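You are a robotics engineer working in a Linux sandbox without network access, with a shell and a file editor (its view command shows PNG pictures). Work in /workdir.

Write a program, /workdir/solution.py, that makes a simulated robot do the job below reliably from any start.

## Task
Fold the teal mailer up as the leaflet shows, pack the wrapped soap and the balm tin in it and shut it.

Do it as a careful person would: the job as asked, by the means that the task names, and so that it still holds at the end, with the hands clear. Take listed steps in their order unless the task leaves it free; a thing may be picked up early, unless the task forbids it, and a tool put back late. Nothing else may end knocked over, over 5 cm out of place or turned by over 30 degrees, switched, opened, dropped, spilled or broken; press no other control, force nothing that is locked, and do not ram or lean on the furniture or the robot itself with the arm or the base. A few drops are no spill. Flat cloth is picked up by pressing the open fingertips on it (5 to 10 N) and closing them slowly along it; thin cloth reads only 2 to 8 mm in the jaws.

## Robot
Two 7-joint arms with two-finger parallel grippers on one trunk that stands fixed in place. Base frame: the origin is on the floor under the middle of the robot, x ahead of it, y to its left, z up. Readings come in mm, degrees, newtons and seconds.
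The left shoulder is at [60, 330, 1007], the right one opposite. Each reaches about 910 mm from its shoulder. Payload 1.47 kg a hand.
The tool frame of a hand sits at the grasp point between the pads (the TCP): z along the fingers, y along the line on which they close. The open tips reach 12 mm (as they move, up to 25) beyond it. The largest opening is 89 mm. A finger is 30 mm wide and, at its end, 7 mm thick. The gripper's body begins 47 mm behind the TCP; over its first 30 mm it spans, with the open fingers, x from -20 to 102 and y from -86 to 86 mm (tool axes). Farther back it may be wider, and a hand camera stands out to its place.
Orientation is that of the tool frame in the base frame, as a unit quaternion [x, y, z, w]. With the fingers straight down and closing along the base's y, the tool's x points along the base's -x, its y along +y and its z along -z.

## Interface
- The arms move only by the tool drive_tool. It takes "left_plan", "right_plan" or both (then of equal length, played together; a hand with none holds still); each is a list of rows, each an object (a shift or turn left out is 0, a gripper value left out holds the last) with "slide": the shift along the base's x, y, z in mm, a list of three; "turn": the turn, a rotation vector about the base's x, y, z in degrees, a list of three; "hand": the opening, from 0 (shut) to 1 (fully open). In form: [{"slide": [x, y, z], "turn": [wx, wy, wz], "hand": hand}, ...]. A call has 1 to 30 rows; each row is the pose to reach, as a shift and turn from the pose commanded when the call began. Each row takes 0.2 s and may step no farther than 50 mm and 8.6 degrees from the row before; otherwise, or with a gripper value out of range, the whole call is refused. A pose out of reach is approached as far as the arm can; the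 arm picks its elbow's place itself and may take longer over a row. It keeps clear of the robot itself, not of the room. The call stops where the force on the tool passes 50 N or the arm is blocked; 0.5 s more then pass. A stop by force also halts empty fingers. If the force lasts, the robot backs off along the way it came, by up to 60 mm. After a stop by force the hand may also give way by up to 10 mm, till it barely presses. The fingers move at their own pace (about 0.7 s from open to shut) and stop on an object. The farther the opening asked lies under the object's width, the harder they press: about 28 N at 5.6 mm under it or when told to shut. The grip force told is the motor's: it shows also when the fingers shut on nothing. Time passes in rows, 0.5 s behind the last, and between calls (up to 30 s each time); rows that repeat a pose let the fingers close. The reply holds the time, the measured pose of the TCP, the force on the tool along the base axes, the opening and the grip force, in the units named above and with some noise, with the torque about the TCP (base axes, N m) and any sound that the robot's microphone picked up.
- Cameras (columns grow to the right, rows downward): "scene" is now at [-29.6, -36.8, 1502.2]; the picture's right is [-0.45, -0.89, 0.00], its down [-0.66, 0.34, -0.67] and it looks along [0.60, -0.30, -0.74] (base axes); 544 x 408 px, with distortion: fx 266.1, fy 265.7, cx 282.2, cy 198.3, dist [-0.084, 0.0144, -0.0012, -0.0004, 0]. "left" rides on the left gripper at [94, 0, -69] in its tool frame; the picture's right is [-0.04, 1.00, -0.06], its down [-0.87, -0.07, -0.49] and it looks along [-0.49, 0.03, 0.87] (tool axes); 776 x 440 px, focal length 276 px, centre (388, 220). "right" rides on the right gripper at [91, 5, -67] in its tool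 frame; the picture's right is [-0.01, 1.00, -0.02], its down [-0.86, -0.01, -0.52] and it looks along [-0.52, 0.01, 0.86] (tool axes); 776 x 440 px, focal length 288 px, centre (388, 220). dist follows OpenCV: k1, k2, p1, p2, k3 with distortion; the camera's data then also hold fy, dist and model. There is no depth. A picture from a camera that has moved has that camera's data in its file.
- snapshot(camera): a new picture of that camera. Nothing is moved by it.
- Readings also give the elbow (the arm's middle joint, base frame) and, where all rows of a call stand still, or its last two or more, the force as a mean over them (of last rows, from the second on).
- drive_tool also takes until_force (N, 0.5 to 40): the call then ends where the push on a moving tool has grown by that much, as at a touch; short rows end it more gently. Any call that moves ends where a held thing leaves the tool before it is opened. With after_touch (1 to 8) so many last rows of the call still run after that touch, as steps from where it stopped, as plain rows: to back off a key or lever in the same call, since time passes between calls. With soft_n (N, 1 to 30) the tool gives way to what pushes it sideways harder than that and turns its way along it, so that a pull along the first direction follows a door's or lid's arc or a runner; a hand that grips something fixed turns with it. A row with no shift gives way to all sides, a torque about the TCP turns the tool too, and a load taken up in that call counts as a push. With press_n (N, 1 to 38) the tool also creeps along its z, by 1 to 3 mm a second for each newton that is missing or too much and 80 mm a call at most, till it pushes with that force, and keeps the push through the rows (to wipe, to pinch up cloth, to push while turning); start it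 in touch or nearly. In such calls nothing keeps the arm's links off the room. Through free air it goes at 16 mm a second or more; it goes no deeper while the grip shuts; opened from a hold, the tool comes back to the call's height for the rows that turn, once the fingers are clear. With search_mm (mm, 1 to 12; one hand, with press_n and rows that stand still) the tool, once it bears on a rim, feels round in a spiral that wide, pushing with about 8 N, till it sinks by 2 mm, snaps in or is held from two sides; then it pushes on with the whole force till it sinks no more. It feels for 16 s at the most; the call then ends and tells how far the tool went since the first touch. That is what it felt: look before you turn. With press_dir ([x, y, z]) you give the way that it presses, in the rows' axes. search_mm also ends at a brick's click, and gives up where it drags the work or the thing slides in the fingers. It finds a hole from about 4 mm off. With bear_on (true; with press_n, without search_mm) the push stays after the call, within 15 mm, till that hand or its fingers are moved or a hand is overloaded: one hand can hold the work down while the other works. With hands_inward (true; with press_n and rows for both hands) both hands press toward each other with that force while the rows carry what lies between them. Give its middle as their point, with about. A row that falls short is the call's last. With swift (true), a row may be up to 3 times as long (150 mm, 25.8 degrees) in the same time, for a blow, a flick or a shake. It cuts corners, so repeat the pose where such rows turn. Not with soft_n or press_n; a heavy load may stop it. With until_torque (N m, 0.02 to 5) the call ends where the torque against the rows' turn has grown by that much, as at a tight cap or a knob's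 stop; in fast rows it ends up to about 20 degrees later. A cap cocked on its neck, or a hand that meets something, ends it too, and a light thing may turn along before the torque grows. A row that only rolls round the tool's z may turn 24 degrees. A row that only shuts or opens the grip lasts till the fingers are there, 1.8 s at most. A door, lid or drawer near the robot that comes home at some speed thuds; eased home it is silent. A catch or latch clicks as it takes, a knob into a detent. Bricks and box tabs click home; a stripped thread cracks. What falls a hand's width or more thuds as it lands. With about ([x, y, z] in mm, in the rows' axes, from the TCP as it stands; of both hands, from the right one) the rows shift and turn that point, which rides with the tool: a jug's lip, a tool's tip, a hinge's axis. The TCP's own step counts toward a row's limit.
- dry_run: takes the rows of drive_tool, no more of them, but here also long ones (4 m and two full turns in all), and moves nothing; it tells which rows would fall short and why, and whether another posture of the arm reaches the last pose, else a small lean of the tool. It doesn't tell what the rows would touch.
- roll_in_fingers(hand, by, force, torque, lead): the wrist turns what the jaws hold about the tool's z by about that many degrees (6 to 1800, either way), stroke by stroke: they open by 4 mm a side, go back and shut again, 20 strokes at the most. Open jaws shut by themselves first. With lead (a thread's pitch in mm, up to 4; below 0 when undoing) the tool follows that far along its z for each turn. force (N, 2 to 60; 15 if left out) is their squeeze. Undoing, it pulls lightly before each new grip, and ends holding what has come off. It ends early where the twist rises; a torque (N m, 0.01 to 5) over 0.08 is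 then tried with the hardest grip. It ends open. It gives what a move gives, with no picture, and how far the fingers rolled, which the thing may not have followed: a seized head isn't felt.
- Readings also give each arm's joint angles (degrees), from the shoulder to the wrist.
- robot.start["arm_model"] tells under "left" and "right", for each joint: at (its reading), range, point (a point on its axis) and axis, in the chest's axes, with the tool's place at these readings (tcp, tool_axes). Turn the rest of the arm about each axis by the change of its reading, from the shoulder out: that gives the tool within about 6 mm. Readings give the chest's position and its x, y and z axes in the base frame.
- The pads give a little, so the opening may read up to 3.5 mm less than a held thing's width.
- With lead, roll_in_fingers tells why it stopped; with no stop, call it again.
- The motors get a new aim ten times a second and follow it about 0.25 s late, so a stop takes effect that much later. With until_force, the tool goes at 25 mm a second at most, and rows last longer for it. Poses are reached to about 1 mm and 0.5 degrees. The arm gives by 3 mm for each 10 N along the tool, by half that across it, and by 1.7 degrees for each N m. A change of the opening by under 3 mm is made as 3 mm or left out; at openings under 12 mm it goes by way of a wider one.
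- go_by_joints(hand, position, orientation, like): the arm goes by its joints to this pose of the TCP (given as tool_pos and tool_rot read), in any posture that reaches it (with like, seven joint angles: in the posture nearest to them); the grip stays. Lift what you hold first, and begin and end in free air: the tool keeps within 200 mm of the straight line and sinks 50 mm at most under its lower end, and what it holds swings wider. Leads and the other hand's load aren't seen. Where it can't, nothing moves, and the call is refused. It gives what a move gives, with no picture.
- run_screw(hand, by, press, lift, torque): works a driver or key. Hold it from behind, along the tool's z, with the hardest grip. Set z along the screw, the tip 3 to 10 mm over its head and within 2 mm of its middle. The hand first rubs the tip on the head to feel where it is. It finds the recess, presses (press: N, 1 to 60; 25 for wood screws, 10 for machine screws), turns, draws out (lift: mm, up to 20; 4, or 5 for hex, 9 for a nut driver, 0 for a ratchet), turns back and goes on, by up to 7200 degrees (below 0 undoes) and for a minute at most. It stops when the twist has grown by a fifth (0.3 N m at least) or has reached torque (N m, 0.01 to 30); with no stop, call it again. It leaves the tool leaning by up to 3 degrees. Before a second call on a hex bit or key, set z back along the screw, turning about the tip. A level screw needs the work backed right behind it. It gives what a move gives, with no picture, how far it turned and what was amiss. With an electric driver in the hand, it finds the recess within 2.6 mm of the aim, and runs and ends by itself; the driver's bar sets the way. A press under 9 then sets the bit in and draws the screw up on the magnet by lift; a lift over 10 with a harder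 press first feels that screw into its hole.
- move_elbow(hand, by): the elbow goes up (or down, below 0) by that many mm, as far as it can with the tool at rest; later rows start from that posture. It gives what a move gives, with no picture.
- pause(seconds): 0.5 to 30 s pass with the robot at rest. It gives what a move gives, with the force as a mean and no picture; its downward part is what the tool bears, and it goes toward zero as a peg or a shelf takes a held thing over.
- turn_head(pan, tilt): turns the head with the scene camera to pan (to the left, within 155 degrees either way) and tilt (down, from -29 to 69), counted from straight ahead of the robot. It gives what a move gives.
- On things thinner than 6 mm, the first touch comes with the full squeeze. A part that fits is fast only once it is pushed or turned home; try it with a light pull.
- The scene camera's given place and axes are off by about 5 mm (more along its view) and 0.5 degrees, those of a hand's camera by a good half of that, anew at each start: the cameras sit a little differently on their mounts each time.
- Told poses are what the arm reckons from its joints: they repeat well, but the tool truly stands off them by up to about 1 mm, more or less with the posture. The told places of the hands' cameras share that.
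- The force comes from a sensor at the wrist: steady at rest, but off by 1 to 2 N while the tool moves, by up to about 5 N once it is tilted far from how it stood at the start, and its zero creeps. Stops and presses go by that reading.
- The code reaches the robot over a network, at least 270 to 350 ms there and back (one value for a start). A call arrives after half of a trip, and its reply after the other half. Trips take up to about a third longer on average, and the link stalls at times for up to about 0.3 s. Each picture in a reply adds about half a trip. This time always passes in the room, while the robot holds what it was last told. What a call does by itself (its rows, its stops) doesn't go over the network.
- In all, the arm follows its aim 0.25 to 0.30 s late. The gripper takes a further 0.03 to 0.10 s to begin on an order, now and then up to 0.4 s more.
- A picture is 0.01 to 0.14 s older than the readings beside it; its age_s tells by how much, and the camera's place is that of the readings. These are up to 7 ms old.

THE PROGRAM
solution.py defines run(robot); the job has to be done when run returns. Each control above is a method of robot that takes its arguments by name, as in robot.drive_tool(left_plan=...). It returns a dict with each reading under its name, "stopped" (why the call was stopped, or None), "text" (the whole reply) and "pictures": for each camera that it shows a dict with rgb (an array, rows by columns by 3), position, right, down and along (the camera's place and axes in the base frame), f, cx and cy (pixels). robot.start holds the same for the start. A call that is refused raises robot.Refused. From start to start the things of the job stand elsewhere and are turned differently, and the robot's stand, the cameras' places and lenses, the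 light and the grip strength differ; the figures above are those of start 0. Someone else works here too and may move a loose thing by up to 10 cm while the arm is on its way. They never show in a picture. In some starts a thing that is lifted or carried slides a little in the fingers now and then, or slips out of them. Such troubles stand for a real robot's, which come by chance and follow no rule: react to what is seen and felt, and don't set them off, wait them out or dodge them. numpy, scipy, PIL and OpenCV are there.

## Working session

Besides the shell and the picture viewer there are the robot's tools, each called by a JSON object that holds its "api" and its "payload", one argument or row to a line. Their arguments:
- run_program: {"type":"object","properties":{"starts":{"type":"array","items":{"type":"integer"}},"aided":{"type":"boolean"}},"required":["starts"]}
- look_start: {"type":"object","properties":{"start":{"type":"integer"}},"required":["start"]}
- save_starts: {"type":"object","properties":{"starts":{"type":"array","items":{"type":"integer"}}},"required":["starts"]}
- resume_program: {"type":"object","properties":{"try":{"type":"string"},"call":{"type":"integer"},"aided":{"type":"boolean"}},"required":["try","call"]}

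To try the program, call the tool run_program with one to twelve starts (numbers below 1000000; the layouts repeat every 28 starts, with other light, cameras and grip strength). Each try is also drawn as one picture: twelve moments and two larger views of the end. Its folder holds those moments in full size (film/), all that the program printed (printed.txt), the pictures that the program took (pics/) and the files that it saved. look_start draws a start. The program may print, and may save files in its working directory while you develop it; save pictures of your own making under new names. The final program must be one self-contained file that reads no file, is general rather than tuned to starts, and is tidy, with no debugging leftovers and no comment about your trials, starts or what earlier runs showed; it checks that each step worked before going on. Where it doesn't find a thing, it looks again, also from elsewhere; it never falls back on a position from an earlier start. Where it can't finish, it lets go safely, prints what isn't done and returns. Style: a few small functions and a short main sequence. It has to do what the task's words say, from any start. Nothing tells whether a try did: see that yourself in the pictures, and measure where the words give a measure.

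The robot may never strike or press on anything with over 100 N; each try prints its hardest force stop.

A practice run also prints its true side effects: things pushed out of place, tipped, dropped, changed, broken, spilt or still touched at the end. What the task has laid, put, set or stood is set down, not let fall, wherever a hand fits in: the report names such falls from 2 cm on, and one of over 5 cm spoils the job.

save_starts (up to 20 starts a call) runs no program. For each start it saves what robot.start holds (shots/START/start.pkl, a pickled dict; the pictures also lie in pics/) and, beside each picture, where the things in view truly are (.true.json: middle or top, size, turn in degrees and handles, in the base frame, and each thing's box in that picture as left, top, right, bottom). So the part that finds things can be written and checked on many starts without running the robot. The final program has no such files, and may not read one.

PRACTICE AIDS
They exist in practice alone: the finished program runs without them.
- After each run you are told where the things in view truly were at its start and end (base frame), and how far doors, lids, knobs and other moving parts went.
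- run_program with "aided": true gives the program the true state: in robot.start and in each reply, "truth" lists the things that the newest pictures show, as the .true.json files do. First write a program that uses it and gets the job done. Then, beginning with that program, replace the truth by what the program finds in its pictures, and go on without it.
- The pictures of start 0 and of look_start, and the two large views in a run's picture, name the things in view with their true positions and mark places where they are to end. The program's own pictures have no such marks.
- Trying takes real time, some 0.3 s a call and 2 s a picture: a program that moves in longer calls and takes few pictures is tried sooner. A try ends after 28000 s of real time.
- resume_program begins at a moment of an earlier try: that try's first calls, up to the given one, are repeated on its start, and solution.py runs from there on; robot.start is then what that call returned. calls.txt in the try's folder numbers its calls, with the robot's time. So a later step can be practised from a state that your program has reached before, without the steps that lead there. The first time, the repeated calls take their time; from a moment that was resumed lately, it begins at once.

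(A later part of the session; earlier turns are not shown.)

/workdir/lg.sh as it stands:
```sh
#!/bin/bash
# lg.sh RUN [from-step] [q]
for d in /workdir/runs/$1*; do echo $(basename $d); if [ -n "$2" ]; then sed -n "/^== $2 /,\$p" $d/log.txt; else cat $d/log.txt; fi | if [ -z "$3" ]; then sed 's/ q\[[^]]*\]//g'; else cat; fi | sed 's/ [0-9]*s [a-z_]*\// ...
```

```bash
cd /workdir && cat dev/f1_card.py dev/f2_sight.py dev/f3_table.py
```

```text
"""Folds the teal mailer, packs the soap and the balm tin in it and shuts it.

Lengths are in mm, angles in degrees. The mailer's own frame has its origin on the table under the
middle of the floor panel, X along the long side, Y towards the lid and z up. A side, or the hand
that works on it, is RIGHT (+1) or LEFT (-1); moves are written for the right one and mirrored.
"""
import itertools
import re
from collections import namedtuple
from functools import partial

import cv2
import numpy as np
from scipy import ndimage, sparse
from scipy.sparse.csgraph import dijkstra
from scipy.spatial import cKDTree
from scipy.spatial.transform import Rotation

RIGHT, LEFT = 1, -1
HAND = {RIGHT: 'right', LEFT: 'left'}


class Failed(Exception):
    """A step could not be done."""


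def cos(angle):
    return np.cos(np.radians(angle))


def sin(angle):
    return np.sin(np.radians(angle))


def heading(vectors):
    return np.degrees(np.arctan2(vectors[..., 1], vectors[..., 0]))


def wrapped(angle, near=0, period=360):
    return near + (angle - near + period / 2) % period - period / 2


def turn(x, y, z):
    """The matrix of a rotation vector."""
    return cv2.Rodrigues(np.radians([x, y, z]))[0]


def unit(vectors):
    return vectors / (np.linalg.norm(vectors, axis=-1, keepdims=True) + 1e-9)


def grid(xs, ys, z):
    """A table of points at one height: x runs down its rows, y along them."""
    return np.stack(np.meshgrid(xs, ys, [z], indexing='ij'), -1)[:, :, 0].astype(float)


# ---------------------------------------------------------------- the card

THICK = 3.0
HALF_LENGTH, HALF_WIDTH, WALL, LID, TUCK = 93.0, 56.5, 58.8, 108.7, 53.0


def mirrored(half):
    return half + [(-x, y) for x, y in half[::-1]]


def die_cut():
    """For each panel: its parent, the way out from its crease, the crease's place and its outline."""
    panels = {
        'floor': (None, (0, 1), 0, mirrored([(93, -56.5), (93, 56.5)])),
        'front': ('floor', (0, -1), 56.5, mirrored([(4, -104.5), (9, -108.5), (11, -114.7), (90, -114.7), (90, -56.5)])),
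        'back': ('floor', (0, 1), 56.5, mirrored([(90, 56.5), (90, 115.3)])),
        'lid': ('back', (0, 1), 115.3, mirrored([(82, 115.3), (82, 224)])),
        'tuck': ('lid', (0, 1), 224, mirrored([(77, 224), (77, 257), (74.3, 267), (67, 274.3), (57, 277)])),
    }
    for side in HAND:
        for name, parent, crease, outline in [
            ('front ear', 'front', 90, [(90, -60), (141.5, -60), (141.5, -97), (116, -111.5), (90, -112)]),
            ('back ear', 'back', 90, [(90, 60), (141.5, 60), (141.5, 97), (116, 111.5), (90, 112)]),
            ('outer', 'floor', 93, [(93, -57.5), (151.5, -57.5), (151.5, 57.5), (93, 57.5)]),
            ('top', ('outer', side), 151.5, [(151.5, -55), (158.5, -55), (158.5, 55), (151.5, 55)]),
            ('inner', ('top', side), 158.5, [(158.5, -53), (215, -50), (215, 50), (158.5, 53)]),
            ('wing', 'lid', 82, [(82, 118), (89, 118.7), (99, 123), (111, 133), (121, 146), (132, 164), (132, 200), (82, 216)]),
        ]:
            panels[name, side] = (parent, (side, 0), crease, [(side * x, y) for x, y in outline])
    return panels


PANELS = die_cut()


def panel_chart():
    """A picture of the flat card, two cells to the mm, that holds the number of each panel."""
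    chart = np.full((1200, 1200), 255, np.uint8)
    for number, (*_, outline) in enumerate(PANELS.values()):
        cv2.fillPoly(chart, [np.round((np.array(outline) + 300) * 2).astype(np.int32)], number)
    return chart


CHART = panel_chart()


def panel_at(points):
    cells = np.clip((points[..., :2] + 300) * 2 + 0.5, 0, 1199).astype(int)
    return CHART[cells[..., 1], cells[..., 0]]


def rim_samples(spacing=4):
    """Points along the outlines of the panels: the panel, the place, and the way out of the panel."""
    numbers, points, outward = [], [], []
    for number, (*_, outline) in enumerate(PANELS.values()):
        corners = np.c_[outline, np.zeros(len(outline))]
        for a, b in zip(corners, np.roll(corners, -1, 0)):
            out = unit(np.cross(b - a, (0, 0, 1)))
            out *= -1 if panel_at((a + b) / 2 + 1.5 * out) == number else 1
            count = max(1, round(np.linalg.norm(b - a) / spacing))
            numbers += [number] * count
            points += [a + (b - a) * (i + 0.5) / count for i in range(count)]
            outward += [out] * count
    return np.array(numbers), np.array(points), np.array(outward)


def face_samples(spacing=16):
    """Points spread over the faces of the panels: the panel and the place."""
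    line = np.arange(-280, 281, spacing)
    points = grid(line, line, THICK / 2).reshape(-1, 3)
    points = points[panel_at(points) < len(PANELS)]
    return panel_at(points), points


RIM, FACE = rim_samples(), face_samples()


def panel_frames(state):
    """The turns and shifts that take each panel from the flat card to its place in the room."""
    frames = {None: (turn(0, 0, state['yaw']), np.array([state['x'], state['y'], state['z']]))}
    for name, (parent, (out_x, out_y), crease, _) in PANELS.items():
        angle = state.get(name, 0)
        fold = turn(angle * out_y, -angle * out_x, 0)
        hinge = np.array([out_x * crease, out_y * crease, THICK / 2])
        rotation, shift = frames[parent]
        frames[name] = rotation @ fold, shift + rotation @ (hinge - fold @ hinge)
    return [np.array([frames[name][part] for name in PANELS]) for part in (0, 1)]


def placed(frames, numbers, points):
    return np.einsum('nij,nj->ni', frames[0][numbers], points) + frames[1][numbers]


# ---------------------------------------------------------------- seeing the mailer

class View:
    """One picture, sorted into teal card and table top, with the data of its camera."""

    def __init__(self, camera, picture):
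        self.camera, self.picture = camera, picture
        self.rgb = cv2.GaussianBlur(picture['rgb'].astype(np.float32), (0, 0), 0.8) + 4
        red, green, blue = cv2.split(self.rgb)
        self.hue = np.log(np.dstack([green / red, blue / red]))
        teal = (self.hue[..., 0] > 0.3) & (green > 22)
        wood = (self.hue[..., 0] < 0.05) & (self.hue[..., 1] < -0.22) & (red > 35)
        self.wood_hue = np.median(self.hue[wood], 0) if wood.any() else np.zeros(2, np.float32)
        tealness = green - red * np.exp(self.wood_hue[0])
        self.layers = np.dstack([teal, wood, tealness]).astype(np.float32)

    def frame(self, state):
        """The turn and shift from the room to the camera, corrected for how it sits on its mount."""
        error = [state[self.camera, i] for i in range(6)]
        rotation = turn(*error[3:]) @ np.array([self.picture[axis] for axis in ('right', 'down', 'along')])
        return rotation, error[:3] - rotation @ self.picture['position']

    def panels(self, state):
        """The frames of the panels as the camera has them."""
        rotation, shift = self.frame(state)
        turns, shifts = panel_frames(state)
        return rotation @ turns, shifts @ rotation.T + shift

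    def sample(self, image, points):
        """What an image of this view holds at a table of points given in the camera's frame."""
        depth = np.maximum(points[..., 2], 1e-3)
        x, y = np.clip(points[..., 0] / depth, -3, 3), np.clip(points[..., 1] / depth, -3, 3)
        k1, k2, p1, p2, k3 = self.picture.get('dist', [0] * 5)
        r2 = np.minimum(x * x + y * y, 2.5)
        gain = 1 + r2 * (k1 + r2 * (k2 + r2 * k3))
        column = (x * gain + 2 * p1 * x * y + p2 * (r2 + 2 * x * x)) * self.picture['f']
        row = (y * gain + 2 * p2 * x * y + p1 * (r2 + 2 * y * y)) * self.picture.get('fy', self.picture['f'])
        return cv2.remap(image, np.float32(column + self.picture['cx'] - 0.5),
                         np.float32(row + self.picture['cy'] - 0.5), cv2.INTER_LINEAR)

    def at(self, image, state, points):
        """The same for points given in the room's frame."""
        rotation, shift = self.frame(state)
        return self.sample(image, points @ rotation.T + shift)

    def votes(self):
        """A fan of rays over the picture, with +1 for each that shows card and -1 for table."""
        rays = grid(np.arange(-1.4, 1.4, 0.012), np.arange(-0.8, 0.8, 0.012), 1)
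        teal, wood, _ = cv2.split(self.sample(self.layers, rays))
        return rays[teal + wood > 0.5], (teal - wood)[teal + wood > 0.5]


def near_faces(frames):
    """The camera's place in each panel's frame, and the height of the face that it sees."""
    eyes = -np.einsum('nji,nj->ni', *frames)
    return eyes, THICK * (eyes[:, 2] > THICK / 2)


def hits_card(frames, rays):
    """Which of these rays from the camera meet the card."""
    hit = np.zeros(len(rays), bool)
    for number, (rotation, eye, face) in enumerate(zip(frames[0], *near_faces(frames))):
        ways = rays @ rotation
        reach = (face - eye[2]) / (ways[:, 2] + 1e-9)
        hit |= (reach > 0) & (panel_at(eye + reach[:, None] * ways) == number)
    return hit


def silhouette(view, frames):
    """The rim points that the camera sees against the table, with a step of one pixel outwards."""
    numbers, flat, outward = RIM
    flat = flat + np.outer(near_faces(frames)[1][numbers], (0, 0, 1))
    points = placed(frames, numbers, flat)
    out = placed(frames, numbers, flat + outward) - points
    across = unit(np.cross(points, np.cross(out, frames[0][numbers][:, :, 2])))
    steps = across * (np.sign((across * out).sum(1)) * points[:, 2] / view.picture['f'])[:, None]
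    keep = points[:, 2] > 25
    for beyond in (1, 4):
        keep &= ~hits_card(frames, points + beyond * unit(steps))
    return numbers[keep], flat[keep], points[keep], steps[keep]


def match_rim(view, state, reach):
    """Pairs points of the expected silhouette with the teal-to-wood edge found within reach (mm)."""
    numbers, flat, points, steps = silhouette(view, view.panels(state))
    if not len(points):
        return numbers, flat, points, steps
    strides = steps * np.maximum(1, reach / 10 / np.linalg.norm(steps, axis=1))[:, None]
    offsets = np.arange(-13, 14)
    teal, wood, tealness = cv2.split(view.sample(view.layers, points[:, None] + offsets[:, None] * strides[:, None]))
    fall = tealness[:, :-2] - tealness[:, 2:]
    distance = np.abs(offsets[3:-3]) * np.linalg.norm(strides, axis=1)[:, None]
    near = (distance <= reach) | (np.abs(offsets[3:-3]) <= 2)
    score = fall[:, 2:-2] * (teal[:, :-6] > 0.5) * (wood[:, 6:] > 0.5) * near / (1 + distance / reach)
    rows, best = np.arange(len(points)), score.argmax(1)
    weights = np.maximum(np.stack([fall[rows, best + i] for i in range(5)], 1), 1e-6) ** 2
    edges = points + (offsets[best + 3] + weights @ np.arange(-2, 3) / weights.sum(1))[:, None] * strides
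    found = score[rows, best] > 0
    return numbers[found], flat[found], edges[found], steps[found]


class Mailer:
    """What is known of the mailer's place and folds and of the cameras' errors, as a Kalman filter."""

    def __init__(self):
        doubts = {'x': 100, 'y': 100, 'z': 15, 'yaw': 30, **{name: 0.01 for name in PANELS if name != 'floor'}}
        for camera, size in (('scene', 1), ('left', 0.6), ('right', 0.6)):
            doubts.update({(camera, i): size * (5 if i < 3 else 0.5) for i in range(6)})
        self.names = list(doubts)
        self.state = dict.fromkeys(self.names, 0.0)
        self.state['z'] = 740.0
        self.spread = np.diag(np.square(list(doubts.values())))

    def __getitem__(self, name):
        return self.state[name]

    @property
    def origin(self):
        return np.array([self['x'], self['y'], self['z']])

    def local(self, points):
        """Points of the room in the mailer's frame."""
        return (points - self.origin) @ turn(0, 0, self['yaw'])

    def doubt(self, name):
        index = self.names.index(name)
        return np.sqrt(self.spread[index, index])

    def expect(self, name, value, doubt):
        """Replaces what is known of one quantity."""
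        index = self.names.index(name)
        self.state[name] = value
        self.spread[index, :] = self.spread[:, index] = 0
        self.spread[index, index] = doubt ** 2

    def measure(self, name, value, doubt):
        """Takes in a direct measurement of one quantity."""
        index = self.names.index(name)
        gain = self.spread[index] / (self.spread[index, index] + doubt ** 2)
        self.state = dict(zip(self.names, list(self.state.values()) + gain * (value - self[name])))
        self.spread = self.spread - np.outer(gain, self.spread[index])

    def misses(self, view, pairs, state):
        """How far the rim lies from the edges found for it, in units of their noise."""
        numbers, flat, edges, steps = pairs
        points = placed(view.panels(state), numbers, flat)
        across = unit(steps - unit(edges) * (steps * unit(edges)).sum(1)[:, None])
        return (points * across).sum(1) / np.hypot(0.5, 0.4 * np.linalg.norm(steps, axis=1))

    def fit(self, views, reaches=(24, 24, 12, 12, 6, 6, 3, 3, 3)):
        """Fits the model's silhouette to the views, and tells whether it matches them."""
        prior, information = np.array(list(self.state.values())), np.linalg.inv(self.spread)
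        free = [index for index, name in enumerate(self.names) if self.doubt(name) > 0.02]
        for reach in reaches:
            values = np.array(list(self.state.values()))
            normal, pull = information.copy(), information @ (prior - values)
            for view in views:
                pairs = match_rim(view, self.state, reach)
                misses = self.misses(view, pairs, self.state)
                slopes = np.zeros((len(misses), len(values)))
                for index in free:
                    nudged = {**self.state, self.names[index]: values[index] + 0.01}
                    slopes[:, index] = (self.misses(view, pairs, nudged) - misses) / 0.01
                weights = 0.15 / (1 + (misses / (0.6 * reach)) ** 2) ** 2
                normal += slopes.T @ (weights[:, None] * slopes)
                pull -= slopes.T @ (weights * misses)
            self.state = dict(zip(self.names, values + np.linalg.solve(normal, pull)))
        self.spread = np.linalg.inv(normal)
        return self.conflict(views) < 0.35

    def conflict(self, views):
        """The share of the silhouette that has table just inside it or card just outside it."""
        right = wrong = 0
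        for view in views:
            frames = view.panels(self.state)
            *_, points, steps = silhouette(view, frames)
            if len(points):
                steps = unit(steps) * np.maximum(4, 2 * np.linalg.norm(steps, axis=1))[:, None]
                inside, outside = view.sample(view.layers, np.stack([points - steps, points + steps])) > 0.5
                right += (inside[:, 0] & outside[:, 1]).sum()
                wrong += (inside[:, 1] & hits_card(frames, points - 2 * steps)
                          | outside[:, 0] & ~hits_card(frames, points + 2 * steps)).sum()
        return (wrong + 10) / (right + wrong + 10)

    def cover(self, views, yaw, shifts):
        """For each shift of the model, how much of its faces is seen as teal rather than as table."""
        points = placed(panel_frames({**self.state, 'yaw': yaw}), *FACE) + shifts[:, None]
        return sum(view.at(view.layers, self.state, points).mean(1) @ (1, -2, 0) for view in views)

    def search(self, views, yaws):
        """Tries the model all over the table and leaves it where it covers most teal."""
        spots = grid(np.arange(200, 900, 16), np.arange(-700, 500, 16), self['z'])
        seen = sum(view.at(view.layers, self.state, spots) for view in views)
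        shifts = spots[seen[..., 0] > seen[..., 1]] - self.origin
        if not len(shifts):
            return
        covers = np.array([self.cover(views, yaw, shifts) for yaw in yaws])
        yaw, spot = np.unravel_index(covers.argmax(), covers.shape)
        for name, value in zip(('x', 'y', 'yaw'), (*(self.origin + shifts[spot])[:2], yaws[yaw])):
            self.expect(name, value, 20)

    def gauge(self, views, name, angles):
        """Takes for one crease the angle that explains the views best; the first, if they don't tell."""
        scores = np.zeros(len(angles))
        for view in views:
            rays, votes = view.votes()
            for i, angle in enumerate(angles):
                scores[i] += votes[hits_card(view.panels({**self.state, name: angle}), rays)].sum()
        scores[0] += 8
        self.expect(name, angles[scores.argmax()], 8)


# ---------------------------------------------------------------- the table and the goods

SOAP, TIN = 'wrapped soap', 'balm tin'
GOODS_HEIGHT = 19
Item = namedtuple('Item', 'centre heading width length')


def label_outlines(view, mailer, name, spots):
    """The soap is known by its purple band, the tin by its teal lid, which is greener than the card."""
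    green, blue = cv2.split(view.at(view.hue, mailer.state, spots))
    teal = (green > 0.2) & (view.at(view.rgb, mailer.state, spots)[..., 1] > 30)
    masks = [(blue - 2 * green > 0.42) & (blue - green > 0.1) if name == SOAP else teal]
    if name == TIN and teal.any():
        masks += [teal & (green - blue > np.median((green - blue)[teal]) + more) for more in np.arange(-0.02, 0.09, 0.02)]
    for mask in masks:
        mask = cv2.morphologyEx(np.uint8(mask), cv2.MORPH_CLOSE, np.ones((3, 3)))
        for outline in cv2.findContours(mask, cv2.RETR_LIST, cv2.CHAIN_APPROX_NONE)[0]:
            if 30 < len(outline) < 300 and cv2.contourArea(outline, True) < 0:
                yield np.float32(spots[outline[:, 0, 1], outline[:, 0, 0], :2])


def find_labels(view, mailer, name):
    """The blobs in one view that have the colour, size and shape of an item's label."""
    height = mailer['z'] + GOODS_HEIGHT
    for outline in label_outlines(view, mailer, name, grid(np.arange(150, 1000, 2), np.arange(-800, 600, 2), height)):
        centre, sides, angle = cv2.minAreaRect(outline)
        short, long = min(sides) + 2, max(sides) + 2
        middle, radius = cv2.minEnclosingCircle(outline)
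        if name == SOAP and 62 < long < 92 and 10 < short < 28:
            yield Item(np.r_[centre, height], angle + 90 * (sides[1] > sides[0]), 0.65 * long, long)
        elif name == TIN and 19 < radius < 30 and cv2.contourArea(outline) > 0.84 * np.pi * radius ** 2:
            yield Item(np.r_[middle, height], None, 2 * radius + 7, 2 * radius + 7)


class Table:
    """A map of the table top: where it is bare, where its edges run, and where the goods lie."""

    CELL = 4

    def __init__(self):
        self.spots = grid(np.arange(0, 1100, self.CELL), np.arange(-850, 750, self.CELL), 0)
        self.wood, self.bare = np.zeros((2, *self.spots.shape[:2]), bool)
        self.goods = {}

    def survey(self, views, mailer):
        """Adds the wood that these views of the flat card show, and finds the front and right edge."""
        spots = self.spots + (0, 0, mailer['z'])
        card = panel_at(mailer.local(spots)) < len(PANELS)
        apart = ndimage.distance_transform_edt(~card) * self.CELL
        for view in views:
            hue = cv2.GaussianBlur(view.at(view.hue, mailer.state, spots), (0, 0), 1)
            red = view.at(view.rgb, mailer.state, spots)[..., 0]
            around = (view.at(view.layers, mailer.state, spots)[..., 1] > 0.5) & (apart > 12) & (apart < 45)
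            if around.sum() > 300:
                wood = np.median(hue[around], 0)
                alike = np.linalg.norm(hue - wood, axis=-1) < np.linalg.norm(wood) / 3
                self.wood |= ndimage.binary_opening(alike & (red > 0.55 * np.median(red[around])), iterations=2)
        self.bare |= self.wood | (apart < 10)
        patches = ndimage.label(self.bare)[0]
        top = self.spots[self.wood & (patches == np.median(patches[card]))][::3]
        lean = min(np.arange(-44, 45, 0.5), key=lambda a: -((top - top.mean(0)) @ turn(0, 0, a)).min(0).sum())
        self.axes = turn(0, 0, lean)
        self.corner = (top @ self.axes).min(0)
        covered = ~self.bare & (self.inside(self.spots).min(0) > 20)
        self.big = cKDTree(self.spots[ndimage.binary_opening(covered, np.ones((27, 27)))][:, :2])

    def inside(self, points):
        """How far points lie behind the front edge, and how far from the wall along the right edge."""
        return np.moveaxis(points @ self.axes - self.corner, -1, 0)[:2]

    def room(self, points):
        """How far points lie from the wall and from the big things that stand on the table."""
        return np.minimum(self.inside(points)[1], self.big.query(points[:, :2])[0])

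    def near_goods(self, margin):
        near = np.zeros_like(self.bare)
        for item in self.goods.values():
            along, across, _ = np.abs((self.spots - item.centre) @ turn(0, 0, item.heading or 0)).transpose(2, 0, 1)
            if item.heading is None:
                along = across = np.hypot(along, across)
            near |= (along < item.length / 2 + margin) & (across < item.width / 2 + margin)
        return near

    def spot_goods(self, views, mailer):
        """Notes the goods that lie on the table in these views, and returns their names."""
        seen = {}
        for view, name in itertools.product(views, (SOAP, TIN)):
            for item in find_labels(view, mailer, name):
                apart = np.linalg.norm((self.spots - item.centre)[..., :2], axis=-1)
                distance = np.linalg.norm(item.centre - view.picture['position'])
                on_wood = self.bare[(apart > 50) & (apart < 80)].mean() > 0.55
                if on_wood and distance < seen.get(name, np.inf):
                    self.goods[name], seen[name] = item, distance
        return set(seen)


PIVOT = np.array([0, 48, 0])


def facing_yaw(points, shoulders):
    """The yaw at which a mailer at these points has its front midway between the two arms."""
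    return (heading(points - shoulders[RIGHT]) + heading(points - shoulders[LEFT])) / 2 - 90


def slide_costs(table, shoulders, yaw):
    """For each place of the flat card's pivot: the cost of passing through it, and of folding there."""
    spots = table.spots[::2, ::2]
    behind_edge, from_wall = table.inside(spots)
    goods = table.near_goods(8)[::2, ::2]
    fixed = ndimage.binary_opening(~table.bare & ~table.near_goods(20), iterations=2)[::2, ::2]
    fixed = ndimage.binary_dilation(fixed & (behind_edge > 25) | (from_wall < 0))
    edge = behind_edge < 10
    line = np.arange(-44, 45) * 2 * table.CELL
    around = grid(line, line, 0) @ turn(0, 0, yaw) + PIVOT

    def under(cost, zone):
        return cv2.filter2D(np.float32(cost), -1, np.float32(zone), borderType=cv2.BORDER_REPLICATE).clip(0)

    def zone(side, x0, x1, y0, y1):
        return (side * around[..., 0] > x0) & (side * around[..., 0] < x1) & (around[..., 1] > y0) & (around[..., 1] < y1)

    close = ndimage.binary_dilation(fixed | goods, iterations=2)
    passing = under(10 * fixed + 2 * goods + 0.5 * close + 0.01 * edge, panel_at(around) < len(PANELS))
    passing += under(edge, zone(RIGHT, -80, 80, -45, 110))
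    centres = spots - turn(0, 0, yaw) @ PIVOT
    folding = 6 * passing + 0.5 * (yaw - facing_yaw(centres, shoulders)) ** 2
    for side, shoulder in shoulders.items():
        reach = np.linalg.norm((centres - shoulder)[..., :2], axis=-1)
        far_reach = np.linalg.norm((centres + turn(0, 0, yaw) @ (side * 104, 232, 0) - shoulder)[..., :2], axis=-1)
        fingers = zone(side, 80, 128, 210, 255) | zone(-side, 0, 45, -140, -115)
        leading = 20 * under(fixed | goods | edge, fingers) + 5 * under(fixed, zone(side, 100, 325, -120, 110))
        folding += 0.1 * ((460 - reach).clip(0) ** 2 + (reach - 690).clip(0) ** 2)
        folding += (leading_side(centres) == side) * (leading + 0.2 * (far_reach - 670).clip(0) ** 2)
    return passing + 1, folding


def leading_side(centres):
    """The hand that does the work at the far end of the card."""
    return np.where(centres[..., 1] < 0, RIGHT, LEFT)


def plan_slide(table, mailer, shoulders):
    """The cheapest way for the flat card to a good place to fold it, as rows of x, y and yaw."""
    aim = facing_yaw(mailer.origin, shoulders) - mailer['yaw']
    turns = np.arange(min(aim, 0) // 4 - 4, max(aim, 0) // 4 + 6)
    yaws = mailer['yaw'] + 4 * turns
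    window = np.s_[30:100, 45:150]
    passing, folding = np.stack([[cost[window] for cost in slide_costs(table, shoulders, yaw)] for yaw in yaws], 1)
    spots = table.spots[::2, ::2][window]
    nodes = np.arange(passing.size).reshape(passing.shape)
    links = np.hstack([[np.delete(nodes, end, axis).ravel() for end in (0, -1)] for axis in range(3)])
    graph = sparse.coo_matrix((passing.ravel()[links].mean(0), links), shape=(nodes.size, nodes.size))
    pivot = mailer.origin + turn(0, 0, mailer['yaw']) @ PIVOT
    first = nodes[turns == 0].ravel()[np.linalg.norm(spots - pivot, axis=-1).argmin()]
    costs, before = dijkstra(graph, directed=False, indices=first, return_predecessors=True)
    way = [np.argmin(costs + folding.ravel())]
    while way[0] != first:
        way.insert(0, before[way[0]])
    layers, rows, columns = np.unravel_index(way, nodes.shape)
    pivots = spots[rows, columns] + pivot - spots[rows[0], columns[0]]
    return np.array([(*(spot - turn(0, 0, yaw) @ PIVOT)[:2], yaw) for spot, yaw in zip(pivots, yaws[layers])])
```

```bash
cd /workdir && ./lg.sh 080_start13 5 q | head -70; ls runs/080_start13*
```

```text
080_start13
== 5 fold the back wall call 157
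#163 touch:644 l[185.6,1.0,4.8] F[0.2,0.1,1.0] o0 q[25,36,8,106,12,34,-152]  D[-4,-7,1] -0
#164 hold_down:868 l[185.3,3.5,3.6] F[0.2,-1.9,31.4] o0 q[24,36,9,107,12,30,-153]  D[-3,-6,1] -0
#165 hold_down:869 l[185.3,3.5,3.6] F[0.2,-2.1,31.4] o0 q[24,36,9,107,12,30,-153]  D[-3,-6,1] -0
  look165 [458.5,-180.8,732.6,-114.9]  c0.07 |  D[-1,-1,1] -0
#168 fold_back:1035 r[104.2,231.2,50.5] F[-0.4,-0.2,0.5] o0 q[-12,28,3,110,20,40,23] H[0,-2,32]  D[-1,-1,1] -0
#169 swing:969 r[104.1,9.2,105.6] F[0.0,1.3,0.2] o0 q[-6,-14,8,153,26,37,29] H[0,-2,31] l=5 rlw=4 D[-1,-1,1] -0
#170 swing:969 r[104.0,-27.5,72.8] F[-0.7,2.3,2.0] o0 q[-2,-16,9,161,32,30,27] H[0,-2,32] lbe=-2 l=12 rbe=-2 rlw=8 D[-1,-1,1] -0
#171 fold_back:1038 H[-1,1,2] H[0,-2,31] lbe=-5 rbe=-5 D[-1,-1,1] -0
#172 fold_back:1039 r[189.1,140.2,109.5] F[0.0,0.3,-0.1] o0 q[-10,5,-1,129,0,46,29] H[0,-2,32] bw=80 lbe=-1 rbe=-1 rlw=2 D[-1,-1,1] -0
  look173 [458.5,-180.7,732.6,-114.9]  c0.03 |  D[0,-1,1] -0
== 6 turn in the right ears call 175
  look177 [458.9,-181.4,732.6,-114.9]  c0.05 |  D[-1,-1,1] -0
#180 fold_ear:1052 r[167.8,88.5,46.7] F[-0.2,0.5,0.5] o0 q[82,-43,-91,162,50,-24,56] H[1,-1,4]  D[-1,-1,1] -0
  !#180 fold_ears/fold_ear:1052 the right forearm leant on something,up to 39 N | stopped in row 10 (right hand): the arm was blocked (forearm on something outside); the comma
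#188 touch:644 l[185.8,0.8,4.9] F[0.5,-0.2,1.1] o0 q[26,35,8,106,13,34,-154]  D[-1,-1,1] -0
#189 hold_down:868 l[185.5,3.1,3.3] F[0.5,-3.0,31.0] o0 q[25,35,8,108,13,30,-154]  D[-1,1,1] -0
#190 hold_down:869 l[185.5,3.0,3.3] F[0.2,-1.6,32.0] o0 q[25,35,8,108,13,30,-154]  D[-1,1,1] -0
  look192 [460.5,-182.9,732.6,-115.1]  c0.07 |  D[-1,-1,1] 0
#195 fold_ear:1052 r[168.2,89.1,47.5] F[-0.5,-0.2,0.4] o0 q[82,-43,-91,161,50,-24,55] H[1,-1,3]  D[-1,-1,1] 0
  !#195 fold_ears/fold_ear:1052 the right forearm leant on something,up to 36 N | stopped in row 10 (right hand): the arm was blocked (forearm on something outside); the comma
#203 touch:644 l[184.9,0.5,4.6] F[0.0,0.0,1.1] o0 q[26,36,8,106,12,34,-153]  D[-1,-1,1] 0
#204 hold_down:868 l[184.4,2.9,3.2] F[0.7,-4.3,32.8] o0 q[25,36,8,107,12,31,-154]  D[-1,1,1] 0
#205 hold_down:869 l[184.4,2.9,3.2] F[0.6,-3.0,30.8] o0 q[25,36,8,107,12,31,-154]  D[-1,1,1] 0
  look207 [462.2,-184.1,732.6,-115.4]  c0.06 |  D[-1,-1,1] 0
#210 fold_ear:1052 r[170.0,88.8,48.1] F[2.2,-1.3,0.2] o0 q[82,-44,-90,160,55,-24,50] H[-1,0,3]  D[-1,-1,1] 0
  !#210 fold_ears/fold_ear:1052 the right forearm leant on something,up to 55 N | stopped in row 10 (right hand): the arm was blocked (forearm on something outside); the comma
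  !#211 travel/rise:647 the right forearm leant on something,up to 36 N
END 6 #214 bw=80 fw=82 l=10 D[-1,-1,1] -1
calls.txt
film
film.png
log.txt
look003.pkl
look012.pkl
look026.pkl
look040.pkl
look054.pkl
look068.pkl
look082.pkl
look096.pkl
look107.pkl
look127.pkl
look138.pkl
look153.pkl
look165.pkl
look173.pkl
look177.pkl
look192.pkl
look207.pkl
pics
printed.txt
solution.py
step0.pkl
step1.pkl
step2.pkl
step3.pkl
step4.pkl
step5.pkl
step6.pkl
```

```bash
cd /workdir && ./lg.sh 080_start15 12 q | head -120
```

```text
080_start15
== 12 pack the wrapped soap call 366
#368 grip:639 r[89.4,-7.6,26.2] F[0.9,-0.3,-0.5] o22 q[4,6,4,146,-11,21,-144]  D[-1,-1,0] 1
  look374 [513.0,-195.3,742.3,-108.7]  c0.11 |  D[0,-1,0] 1
#382 come_down:1251 r[460.9,-89.6,89.4] F[2.2,-0.3,0.3] o0 q[-33,-25,-30,168,-123,10,24]  D[0,-1,0] 1
#384 come_down:1251 r[460.8,-90.7,41.6] F[2.4,-0.1,0.4] o0 q[-13,-15,-45,165,-146,18,53]  D[0,-1,0] 1
#385 touch:644 r[460.6,-90.7,22.3] F[2.2,-0.6,1.2] o0 q[-6,-9,-49,163,-153,20,65]  D[0,-1,0] 1
#386 draw_out:1274 r[409.1,-148.7,22.5] F[2.9,0.2,4.2] o0 q[-30,-25,-28,180,-146,22,54]  D[0,-1,0] 1
  !#386 pack/draw_out:1274 right hand out of reach,approached as far as the arm can: row 18 (row 18: the arm would meet the robot's body; short by 2.0 mm and 0.0 degrees)
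  !#387 draw_out/rise:647 right hand out of reach,approached as far as the arm can: row 1 (row 1: the arm would meet the robot's body; short by 9.0 mm and 0.0 degrees)
  !#388 travel/rise:647 right hand out of reach,approached as far as the arm can: row 1 (row 1: the arm would meet the robot's body; short by 23.0 mm and 0.0 degrees)
  !#389 park/travel:655 right hand out of reach,approached as far as the arm can: row 2 (row 2: the arm would meet the robot's body; short by 17.0 mm and 2.0 degrees)
  look389 [513.1,-195.3,742.3,-108.8]  c0.13 |  D[0,-1,0] 1
  look395 [536.1,-189.5,742.3,-95.7]  c0.16 |  D[1,-1,0] 1
#403 come_down:1251 r[375.7,-259.5,74.0] F[0.3,-0.9,-0.3] o67 q[-91,-47,52,170,53,47,139]  D[1,-1,0] 1
#405 come_down:1251 r[376.0,-259.8,26.3] F[0.5,-0.9,-0.2] o67 q[-78,-23,42,174,44,21,146]  D[1,-1,0] 1
#406 pick_up:1281 r[375.9,-259.2,4.4] F[0.6,-0.7,-0.1] o67 q[-79,-14,43,173,46,11,145]  D[1,-1,0] 1
#407 grip:639 r[375.9,-259.7,5.2] F[0.7,-1.0,-0.5] o50 q[-78,-16,43,174,46,13,145]  D[1,-1,0] 1
#411 set_down:1298 r[-23.2,0.2,75.9] F[0.0,-0.9,-1.3] o50 q[38,11,-20,131,14,28,-166]  D[1,-1,0] 1
#412 set_down:1300 r[-35.5,3.8,22.1] F[0.2,-1.0,-1.4] o50 q[35,20,-15,129,20,21,-170]  D[1,-1,0] 1
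#413 touch:644 r[-36.0,4.2,9.8] F[0.0,-0.9,-0.3] o50 q[28,21,-7,130,15,19,-167]  D[1,-1,0] 1
#414 grip:639 r[-36.0,3.8,9.4] F[0.6,-1.4,-0.1] o57 q[28,21,-7,130,15,19,-167]  D[1,-1,0] 1
#415 set_down:1308 r[-21.1,-10.5,99.9] F[-0.1,-0.8,-0.8] o57 q[28,6,-10,132,7,31,-162]  D[1,-1,0] 1
== 13 pack the balm tin call 418
  look424 [536.9,-190.6,742.3,-95.5]  c0.09 |  D[0,-2,0] 0
#432 come_down:1251 r[288.3,-202.1,74.2] F[0.4,-0.9,-0.4] o67 q[-14,-24,-8,163,-18,43,-68]  D[0,-2,0] 0
#434 come_down:1251 r[288.1,-202.1,26.2] F[0.7,-0.5,-0.3] o67 q[-16,-13,-8,165,-22,31,-64]  D[0,-2,0] 0
#435 pick_up:1281 r[287.7,-202.5,4.7] F[0.3,-0.7,-0.4] o67 q[-17,-8,-8,166,-25,25,-62]  D[0,-2,0] 0
#436 grip:639 r[287.3,-202.2,5.8] F[0.3,-1.0,-0.7] o55 q[-16,-8,-8,166,-24,26,-62]  D[0,-2,0] 0
#440 set_down:1298 r[27.8,-0.4,76.4] F[0.8,-1.5,-0.8] o55 q[44,14,-24,126,-17,41,-142]  D[0,-2,0] 0
#441 set_down:1300 r[40.1,3.3,26.2] F[1.0,-1.2,-0.2] o55 q[41,20,-24,127,-18,34,-141]  D[0,-2,0] 0
#442 touch:644 r[39.9,3.9,13.5] F[1.0,-1.7,1.8] o55 q[41,22,-23,127,-17,32,-141]  D[0,-2,0] 0
#443 grip:639 r[39.3,3.9,12.6] F[0.3,-1.5,3.4] o62 q[40,22,-23,127,-17,31,-141]  D[0,-2,0] 0
#444 set_down:1308 r[26.1,-9.6,99.9] F[0.8,-1.1,-0.2] o61 q[43,10,-22,126,-20,45,-140]  D[0,-2,0] 0
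== 14 fold the right wing call 447
  look451 [536.8,-190.7,742.3,-95.5]  c0.09 |  D[-1,-2,0] 0
#458 hold_wall:914 l[89.3,-33.0,41.9] F[0.1,-0.1,0.0] o30 q[41,35,4,96,-11,43,-133]  D[-1,-2,0] 0
#459 grip:639 l[89.4,-33.0,41.9] F[0.2,0.3,-0.2] o10 q[41,35,4,96,-11,43,-133]  D[0,-2,0] 0
  look459 [536.3,-192.1,742.3,-95.4]  c0.12 |  D[-1,-1,0] 0
#463 fold_wing:1347 r[170.2,-9.4,131.7] F[-0.2,-1.1,-0.8] o0 q[82,-34,-85,131,-32,50,-138] H[0,0,0]  D[0,-2,0] 0
  !#463 checked/fold_wing:1347 the right forearm leant on something,up to 28 N | stopped in row 4 (right hand): the arm was blocked (forearm on something outside); the command
#465 grip:639 l[90.2,-32.9,42.7] F[0.2,0.0,-0.1] o22 q[41,35,4,96,-11,43,-133]  D[0,-1,0] 0
  look471 [536.1,-192.3,742.3,-95.7]  c0.09 |  D[0,-1,0] 1
#478 hold_wall:914 l[89.7,-32.1,42.3] F[0.0,-0.1,0.2] o30 q[42,35,4,96,-10,42,-134]  D[0,-1,0] 1
#479 grip:639 l[89.6,-32.1,41.4] F[-0.4,0.4,0.6] o10 q[42,36,4,96,-10,43,-134]  D[1,-2,0] -0
  look479 [535.5,-193.4,742.3,-95.6]  c0.11 |  D[0,-2,0] -0
#483 fold_wing:1347 r[169.8,-9.8,132.7] F[-0.2,-1.1,-0.6] o0 q[82,-37,-85,131,-34,52,-137] H[0,0,0]  D[-1,-2,0] -0
  !#483 checked/fold_wing:1347 the right forearm leant on something,up to 26 N | stopped in row 4 (right hand): the arm was blocked (forearm on something outside); the command
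  !#484 park/travel:655 the right forearm leant on something,up to 26 N
#485 grip:639 l[90.7,-32.0,42.2] F[-0.4,-0.4,0.4] o22 q[42,35,4,96,-10,43,-134]  D[0,-3,0] -0
  look491 [534.5,-193.2,742.3,-96.0]  c0.09 |  D[0,-2,0] -0
#498 hold_wall:914 l[89.7,-32.7,41.8] F[0.0,-0.2,0.1] o30 q[41,35,4,97,-11,42,-134]  D[0,-2,0] -0
#499 grip:639 l[90.1,-32.3,41.4] F[0.4,-0.7,-0.2] o10 q[41,35,4,97,-11,42,-134]  D[0,-3,0] -0
  look499 [533.6,-194.1,742.3,-96.2]  c0.11 |  D[-1,-2,0] 0
#503 fold_wing:1347 r[170.9,-1.7,121.8] F[-0.4,-0.9,-0.5] o0 q[81,-36,-88,133,-31,46,-141] H[0,0,0]  D[-1,-2,0] 0
  !#503 checked/fold_wing:1347 the right forearm leant on something,up to 21 N | stopped in row 5 (right hand): the arm was blocked (forearm on something outside); the command
  !#504 park/travel:655 the right forearm leant on something,up to 16 N
#505 grip:639 l[91.1,-31.7,41.2] F[-0.3,-0.1,0.4] o22 q[41,35,4,97,-11,42,-134] lwt=91 D[-1,-2,0] 0
END 14 #507 bw=90 fw=90 lbe=90 lfe=90 liw=89 low=90 lwt=91 rbe=90 rfe=90 riw=89 row=90 rwt=90 D[-1,-2,0] 0
```

```bash
cd /workdir && grep -E '^#(17[2-9]|18[0-4]) ' runs/080_start13/log.txt | cut -c1-200; echo; grep -E '^#(43[6-9]|44[0-9]|45[0-9]|46[0-9]) ' runs/080_start15/log.txt | cut -c1-200; sed -n '176,178p;449,452p' runs/080_start15/calls.txt | cut -c1-300; cat /tmp/g1.py; cat dev/off.py
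```

```text
#172 410s checked/fold_back:1039 r[189.1,140.2,109.5] F[0.0,0.3,-0.1] o0 q[-10,5,-1,129,0,46,29] H[0,-2,32] bw=80 lbe=-1 rbe=-1 rlw=2 D[-1,-1,1] -0
#173 412s park/travel:655 r[174.2,-29.3,164.5] F[-0.2,-0.1,-0.2] o0 q[-4,-31,5,153,3,58,38] H[0,-2,32]  D[-1,-1,1] -0
#176 415s park/travel:655 r[174.9,-30.1,165.2] F[0.2,0.2,-0.1] o0 q[-4,-32,5,154,3,58,38] H[0,-2,32]  D[0,-1,1] -0
#177 418s park/swing:662 r[174.8,-30.0,165.2] F[-0.1,0.2,-0.2] o0 q[-4,-32,4,154,3,58,113] H[0,-2,31]  D[0,-1,1] -0
#180 423s fold_ears/fold_ear:1052 r[167.8,88.5,46.7] F[-0.2,0.5,0.5] o0 q[82,-43,-91,162,50,-24,56] H[1,-1,4]  D[-1,-1,1] -0
#181 425s travel/rise:647 r[168.2,88.1,110.6] F[-0.6,0.1,0.4] o0 q[46,-24,-53,162,59,0,61] H[1,0,3]  D[-1,-1,1] -0
#182 428s park/travel:655 r[175.6,-29.5,165.1] F[0.1,0.3,-0.3] o0 q[-12,-32,12,154,7,58,124] H[0,0,4]  D[-1,-1,1] -0
#183 430s travel/rise:647 l[182.8,7.3,109.7] F[0.4,-0.2,0.0] o0 q[23,24,11,105,10,43,-150]  D[-1,-1,1] -0
#184 432s park/travel:655 l[175.2,-29.4,164.5] F[0.3,0.1,0.0] o0 q[30,20,8,99,-3,61,-136]  D[-1,-1,1] -0

#436 971s pick_up/grip:639 r[287.3,-202.2,5.8] F[0.3,-1.0,-0.7] o55 q[-16,-8,-8,166,-24,26,-62]  D[0,-2,0] 0
#437 973s set_down/rise:647 r[287.7,-202.3,162.0] F[0.3,-0.6,-1.0] o55 q[-12,-35,-7,155,-15,63,-71]  D[0,-2,0] 0
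#438 976s park/travel:655 r[174.5,-30.6,166.3] F[0.1,-1.0,-1.0] o55 q[-2,-5,-2,129,0,56,-64]  D[0,-2,0] 0
#439 979s park/swing:662 r[174.9,-30.0,166.6] F[0.3,-0.9,-0.9] o55 q[29,-6,-33,129,-4,56,-176]  D[0,-2,0] 0
#440 982s pack/set_down:1298 r[27.8,-0.4,76.4] F[0.8,-1.5,-0.8] o55 q[44,14,-24,126,-17,41,-142]  D[0,-2,0] 0
#441 986s pack/set_down:1300 r[40.1,3.3,26.2] F[1.0,-1.2,-0.2] o55 q[41,20,-24,127,-18,34,-141]  D[0,-2,0] 0
#442 989s set_down/touch:644 r[39.9,3.9,13.5] F[1.0,-1.7,1.8] o55 q[41,22,-23,127,-17,32,-141]  D[0,-2,0] 0
#443 991s set_down/grip:639 r[39.3,3.9,12.6] F[0.3,-1.5,3.4] o62 q[40,22,-23,127,-17,31,-141]  D[0,-2,0] 0
#444 993s pack/set_down:1308 r[26.1,-9.6,99.9] F[0.8,-1.1,-0.2] o61 q[43,10,-22,126,-20,45,-140]  D[0,-2,0] 0
#445 994s travel/rise:647 r[26.3,-10.1,109.7] F[1.0,-1.1,-0.2] o61 q[43,9,-22,126,-20,47,-140]  D[0,-2,0] 0
#446 996s pack/travel:655 r[-0.7,-4.7,115.0] F[0.5,-1.0,-0.2] o89 q[35,12,-19,120,5,49,-162]  D[0,-2,0] 0
#448 999s park/travel:655 r[176.0,-30.5,165.0] F[0.1,-1.0,-0.3] o0 q[31,-6,-34,128,-4,57,-176]  D[0,-2,0] 0
#449 1001s park/travel:655 l[174.1,-30.1,164.3] F[0.4,0.2,0.7] o0 q[31,22,6,94,-2,64,-147]  D[0,-2,0] 0
#450 1003s park/travel:655 r[174.8,-29.5,165.2] F[0.0,-1.1,-0.2] o0 q[31,-6,-34,129,-4,56,-175]  D[0,-2,0] 0
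#451 1005s park/swing:662 r[174.6,-30.0,164.9] F[0.0,-0.9,-0.3] o0 q[-2,-5,-2,129,0,56,-158]  D[0,-2,0] 0
#455 1008s park/travel:655 l[175.2,-29.7,165.3] F[-0.1,-0.3,0.3] o0 q[32,22,6,94,-3,64,-147]  D[-1,-2,0] 0
#456 1009s park/swing:662 l[175.2,-29.6,165.2] F[0.4,0.2,-0.3] o0 q[31,22,6,94,-2,64,-148]  D[-1,-2,0] 0
#457 1011s hold_wall/travel:655 l[89.8,-38.4,79.8] F[0.0,-0.5,0.4] o30 q[42,31,4,96,-10,47,-133]  D[-1,-2,0] 0
#458 1014s fold_wing/hold_wall:914 l[89.3,-33.0,41.9] F[0.1,-0.1,0.0] o30 q[41,35,4,96,-11,43,-133]  D[-1,-2,0] 0
#459 1015s hold_wall/grip:639 l[89.4,-33.0,41.9] F[0.2,0.3,-0.2] o10 q[41,35,4,96,-11,43,-133]  D[0,-2,0] 0
#463 1021s checked/fold_wing:1347 r[170.2,-9.4,131.7] F[-0.2,-1.1,-0.8] o0 q[82,-34,-85,131,-32,50,-138] H[0,0,0]  D[0,-2,0] 0
#464 1023s park/travel:655 r[176.8,-31.6,165.7] F[0.4,-0.9,-0.3] o0 q[85,-24,-80,124,-30,67,-134] H[0,0,0]  D[0,-1,0] -1
#465 1025s let_go/grip:639 l[90.2,-32.9,42.7] F[0.2,0.0,-0.1] o22 q[41,35,4,96,-11,43,-133]  D[0,-1,0] 0
#466 1026s travel/rise:647 l[90.1,-33.4,111.1] F[-0.3,-0.5,0.4] o22 q[40,29,6,94,-10,51,-134]  D[0,-1,0] 0
#467 1028s park/travel:655 l[175.2,-29.7,164.3] F[0.4,-0.2,0.3] o0 q[30,22,7,94,-3,64,-147]  D[0,-1,0] 0
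#468 1030s park/travel:655 r[175.4,-29.7,164.6] F[-0.6,-1.2,-0.3] o0 q[80,-28,-78,127,-30,64,-135]  D[0,-1,0] 0
#469 1032s park/travel:655 l[175.2,-29.7,165.0] F[0.3,0.0,-0.3] o0 q[31,22,7,93,-3,64,-147]  D[0,-1,0] 0
176 372.2 s pause
177 374.2 s drive_tool
178 380.4 s drive_tool
449 1001.3 s drive_tool
450 1002.9 s drive_tool
451 1004.6 s go_by_joints
452 1004.9 s snapshot
exec(open('/workdir/dev/off.py').read())
for f in ('f4_arms','f5_fold','f6_pack'): exec(compile(open(f'/workdir/dev/{f}.py').read(),f,'exec'))
import os
class R: pass
def mkcell(s):
    r=R(); r.start=start(s); c=Cell(r); f=f'/tmp/cell{s}.pkl'
    views=[View(k,p) for k,p in r.start['pictures'].items()]
    if os.path.exists(f): c.mailer.state,c.mailer.spread=pickle.load(open(f,'rb')); c.table.survey(views,c.mailer)
    else: find_card(c); pickle.dump((c.mailer.state,c.mailer.spread),open(f,'wb'))
    T=truth(s)
    for n in (SOAP,TIN):
        t=T[n]; c.table.goods[n]=Item(np.r_[t['centre'][:2],c.mailer['z']+19],t['yaw'] if n==SOAP else None,t['size'][1],t['size'][0])
    return c,T,views
if __name__=='__main__':
  for s in range(28):
    c,T,views=mkcell(s); out=[]
    for v in views:
        gb=v.hue[...,0]-v.hue[...,1]; P=c.table.goods[TIN].centre+grid(np.arange(-14,15,2),np.arange(-14,15,2),0)
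        if v.at(v.layers,c.mailer.state,P)[...,0].mean()>0.5: out.append('%.2f'%(np.median(v.at(gb,c.mailer.state,P))-np.median(gb[v.layers[...,0]>.5])))
    way=plan_slide(c.table,c.mailer,c.shoulders); c.mailer.state.update(zip(('x','y','yaw'),way[-1]))
    c.table.big=cKDTree([[9999,9999]]); h=c.hands[RIGHT]
    for n in (SOAP,TIN):
        g=c.table.goods[n]; d=f"{n[-4:]} L{c.mailer.local(g.centre)[:2].round().astype(int)} w{c.table.inside(g.centre)[1]:.0f}"
        try: p=plan_grasp(h,n); out.append(f"{d} lean{np.hypot(*p[4:6]):.0f} c{clearance(c,p,n):.0f} q7={h.chain.solve(p)[0][6]:.0f}")
        except Failed: out.append(d+' NONE')
        del c.table.goods[n]
    print(s,way[-1].round().astype(int),*out,flush=True)
import sys,time,json,glob,pickle
for f in ('f1_card','f2_sight','f3_table'): exec(compile(open(f'/workdir/dev/{f}.py').read(),f,'exec'))
def truth(s):
    seen={}
    for f in glob.glob(f'/workdir/shots/{s}/pics/*.true.json'):
        for t in json.load(open(f))['things']: seen[t['name']]=t
    return seen
def start(s): return pickle.load(open(f'/workdir/shots/{s}/start.pkl','rb'))
def pic(f):
    d=json.load(open(f[:-4]+'.json')); d['rgb']=cv2.imread(f)[...,::-1].copy(); return View(f[:-4].split('_')[-1],d)
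def looks(run):
    """yield (n, prior, views) for each look of a run"""
    d=glob.glob(f'/workdir/runs/{run}*')[0]
    pics=sorted(glob.glob(d+'/pics/*.png')); pics=[p for p in pics if not p.split('/')[-1].startswith('000')]
    groups=[]
    for p in pics:
        if 'scene' in p or not groups: groups.append([])
        groups[-1].append(p)
    for f,g in zip(sorted(glob.glob(d+'/look*.pkl')),groups):
        yield f[-7:-4],pickle.load(open(f,'rb')),g
```

```bash
cd /workdir && for s in 2 3 15 17 24; do echo S$s; grep -E 'fold_ear:10(52|54|55)|^== [67] ' -A0 runs/080_start$s/log.txt | grep -v '^--' | sed 's/ F\[[^]]*\]//; s/ [0-9]*s [a-z_]*\// /; s/ H\[.*//' | awk '/^==/{n=0; print; next} n<3{print; n++}'; grep -A12 '^== 6' runs/080_start$s/log.txt | grep look | head -1; done; grep -E '^#(38[6-9]|39[0-9]) ' runs/080_start15/log.txt | cut -c1-170
```

```text
S2
== 6 turn in the right ears call 119
#124 fold_ear:1052 r[136.2,88.1,29.6] o0 q[3,15,-6,135,100,20,26]
#125 fold_ear:1054 r[104.7,25.7,29.9] o0 q[8,8,-2,143,116,16,16]
#126 fold_ear:1055 r[74.9,28.9,30.8] o0 q[10,10,0,140,120,14,16]
== 7 turn in the left ears call 137
#156 fold_ear:1052 l[136.9,88.3,29.9] o0 q[19,37,16,101,44,14,79]
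#157 fold_ear:1054 l[104.6,24.9,29.8] o0 q[18,30,23,113,51,7,76]
#158 fold_ear:1055 l[74.5,28.8,30.1] o0 q[24,32,19,110,48,6,81]
  look121 [524.9,-178.5,748.6,-107.8]  c0.05 |  D[1,-1,-1] -0
S3
== 6 turn in the left ears call 106
#111 fold_ear:1052 l[136.5,88.2,29.9] o0 q[19,20,-7,129,133,9,13]
#112 fold_ear:1054 l[104.9,26.3,30.6] o0 q[31,17,-12,132,154,8,0]
#113 fold_ear:1055 l[74.7,28.9,30.4] o0 q[34,20,-12,127,156,5,0]
== 7 turn in the right ears call 124
#143 fold_ear:1052 r[137.4,88.3,29.8] o0 q[8,33,19,109,54,12,69]
#144 fold_ear:1054 r[104.2,26.1,30.7] o0 q[5,28,29,119,66,4,60]
#145 fold_ear:1055 r[74.4,28.9,30.1] o0 q[11,29,26,116,63,2,66]
  look108 [557.9,90.6,735.6,-63.3]  c0.02 |  D[1,0,0] 0
S15
== 6 turn in the right ears call 203
#208 fold_ear:1052 r[137.0,88.4,30.4] o0 q[24,7,-30,148,103,27,17]
#209 fold_ear:1054 r[104.8,25.4,29.9] o0 q[28,-2,-25,157,118,20,8]
#210 fold_ear:1055 r[75.3,28.3,30.3] o0 q[30,0,-22,154,124,18,7]
== 7 turn in the left ears call 221
#240 fold_ear:1052 l[137.6,88.0,30.3] o0 q[20,36,18,103,45,12,78]
#241 fold_ear:1054 l[104.1,26.3,30.8] o0 q[20,30,25,114,52,4,76]
#242 fold_ear:1055 l[73.8,28.6,30.3] o0 q[26,32,21,112,49,4,81]
  look205 [441.8,-180.0,742.1,-103.9]  c0.03 |  D[-1,-2,0] -0
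S17
== 6 turn in the right ears call 119
#124 fold_ear:1052 r[136.3,87.9,29.1] o0 q[13,12,-18,142,106,25,19]
#125 fold_ear:1054 r[105.2,25.5,30.8] o0 q[18,5,-15,150,122,20,8]
#126 fold_ear:1055 r[75.0,28.9,30.2] o0 q[21,7,-12,147,127,18,7]
== 7 turn in the left ears call 137
#156 fold_ear:1052 l[136.3,88.1,29.6] o0 q[19,38,18,102,43,12,80]
#157 fold_ear:1054 l[105.7,25.8,30.7] o0 q[17,32,27,114,50,3,75]
#158 fold_ear:1055 l[74.8,28.2,30.6] o0 q[24,34,23,111,48,3,80]
  look121 [482.6,-184.8,734.3,-107.4]  c0.05 |  D[-1,-1,0] 0
S24
== 6 turn in the right ears call 148
#153 fold_ear:1052 r[136.3,88.3,30.0] o0 q[5,17,-2,133,97,22,25]
#154 fold_ear:1054 r[104.9,25.9,29.8] o0 q[9,10,1,142,112,19,16]
#155 fold_ear:1055 r[74.0,29.1,30.0] o0 q[12,12,3,140,116,16,15]
== 7 turn in the left ears call 166
#185 fold_ear:1052 l[137.0,88.7,30.3] o0 q[14,29,19,113,60,10,65]
#186 fold_ear:1054 l[103.9,26.1,29.9] o0 q[12,25,29,122,74,1,57]
#187 fold_ear:1055 l[74.0,28.9,29.4] o0 q[18,27,26,119,70,0,63]
  look150 [504.3,-129.4,741.8,-98.1]  c0.03 |  D[0,1,1] 0
#386 875s pack/draw_out:1274 r[409.1,-148.7,22.5] F[2.9,0.2,4.2] o0 q[-30,-25,-28,180,-146,22,54]  D[0,-1,0] 1
#387 876s draw_out/rise:647 r[407.6,-150.2,39.4] F[2.0,-0.3,0.4] o0 q[-45,-30,-12,180,-144,13,55]  D[0,-1,0] 1
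#388 877s travel/rise:647 r[408.0,-149.7,39.8] F[2.2,-0.2,0.3] o0 q[-45,-30,-12,179,-144,13,55]  D[0,-1,0] 1
#389 878s park/travel:655 r[375.1,-132.6,56.6] F[2.3,-0.9,0.4] o0 q[-68,-36,18,179,-110,-5,33]  D[0,-1,0] 1
#393 882s travel/rise:647 r[375.0,-133.0,109.7] F[2.3,-0.2,0.0] o0 q[-83,-50,33,169,-130,-27,59]  D[0,-1,0] 1
#394 885s park/travel:655 r[175.2,-29.7,165.5] F[0.7,-0.8,-0.5] o0 q[-122,-49,85,114,-130,-78,97]  D[0,-1,0] 1
#395 889s park/swing:662 r[175.0,-30.1,164.3] F[0.7,-0.7,-0.2] o0 q[-4,-17,1,140,0,57,16]  D[-12,19,0] 14
#399 893s park/travel:655 r[175.2,-29.8,165.9] F[0.3,-0.9,-0.5] o0 q[-4,-5,0,129,0,56,14]  D[1,-1,0] 1
```

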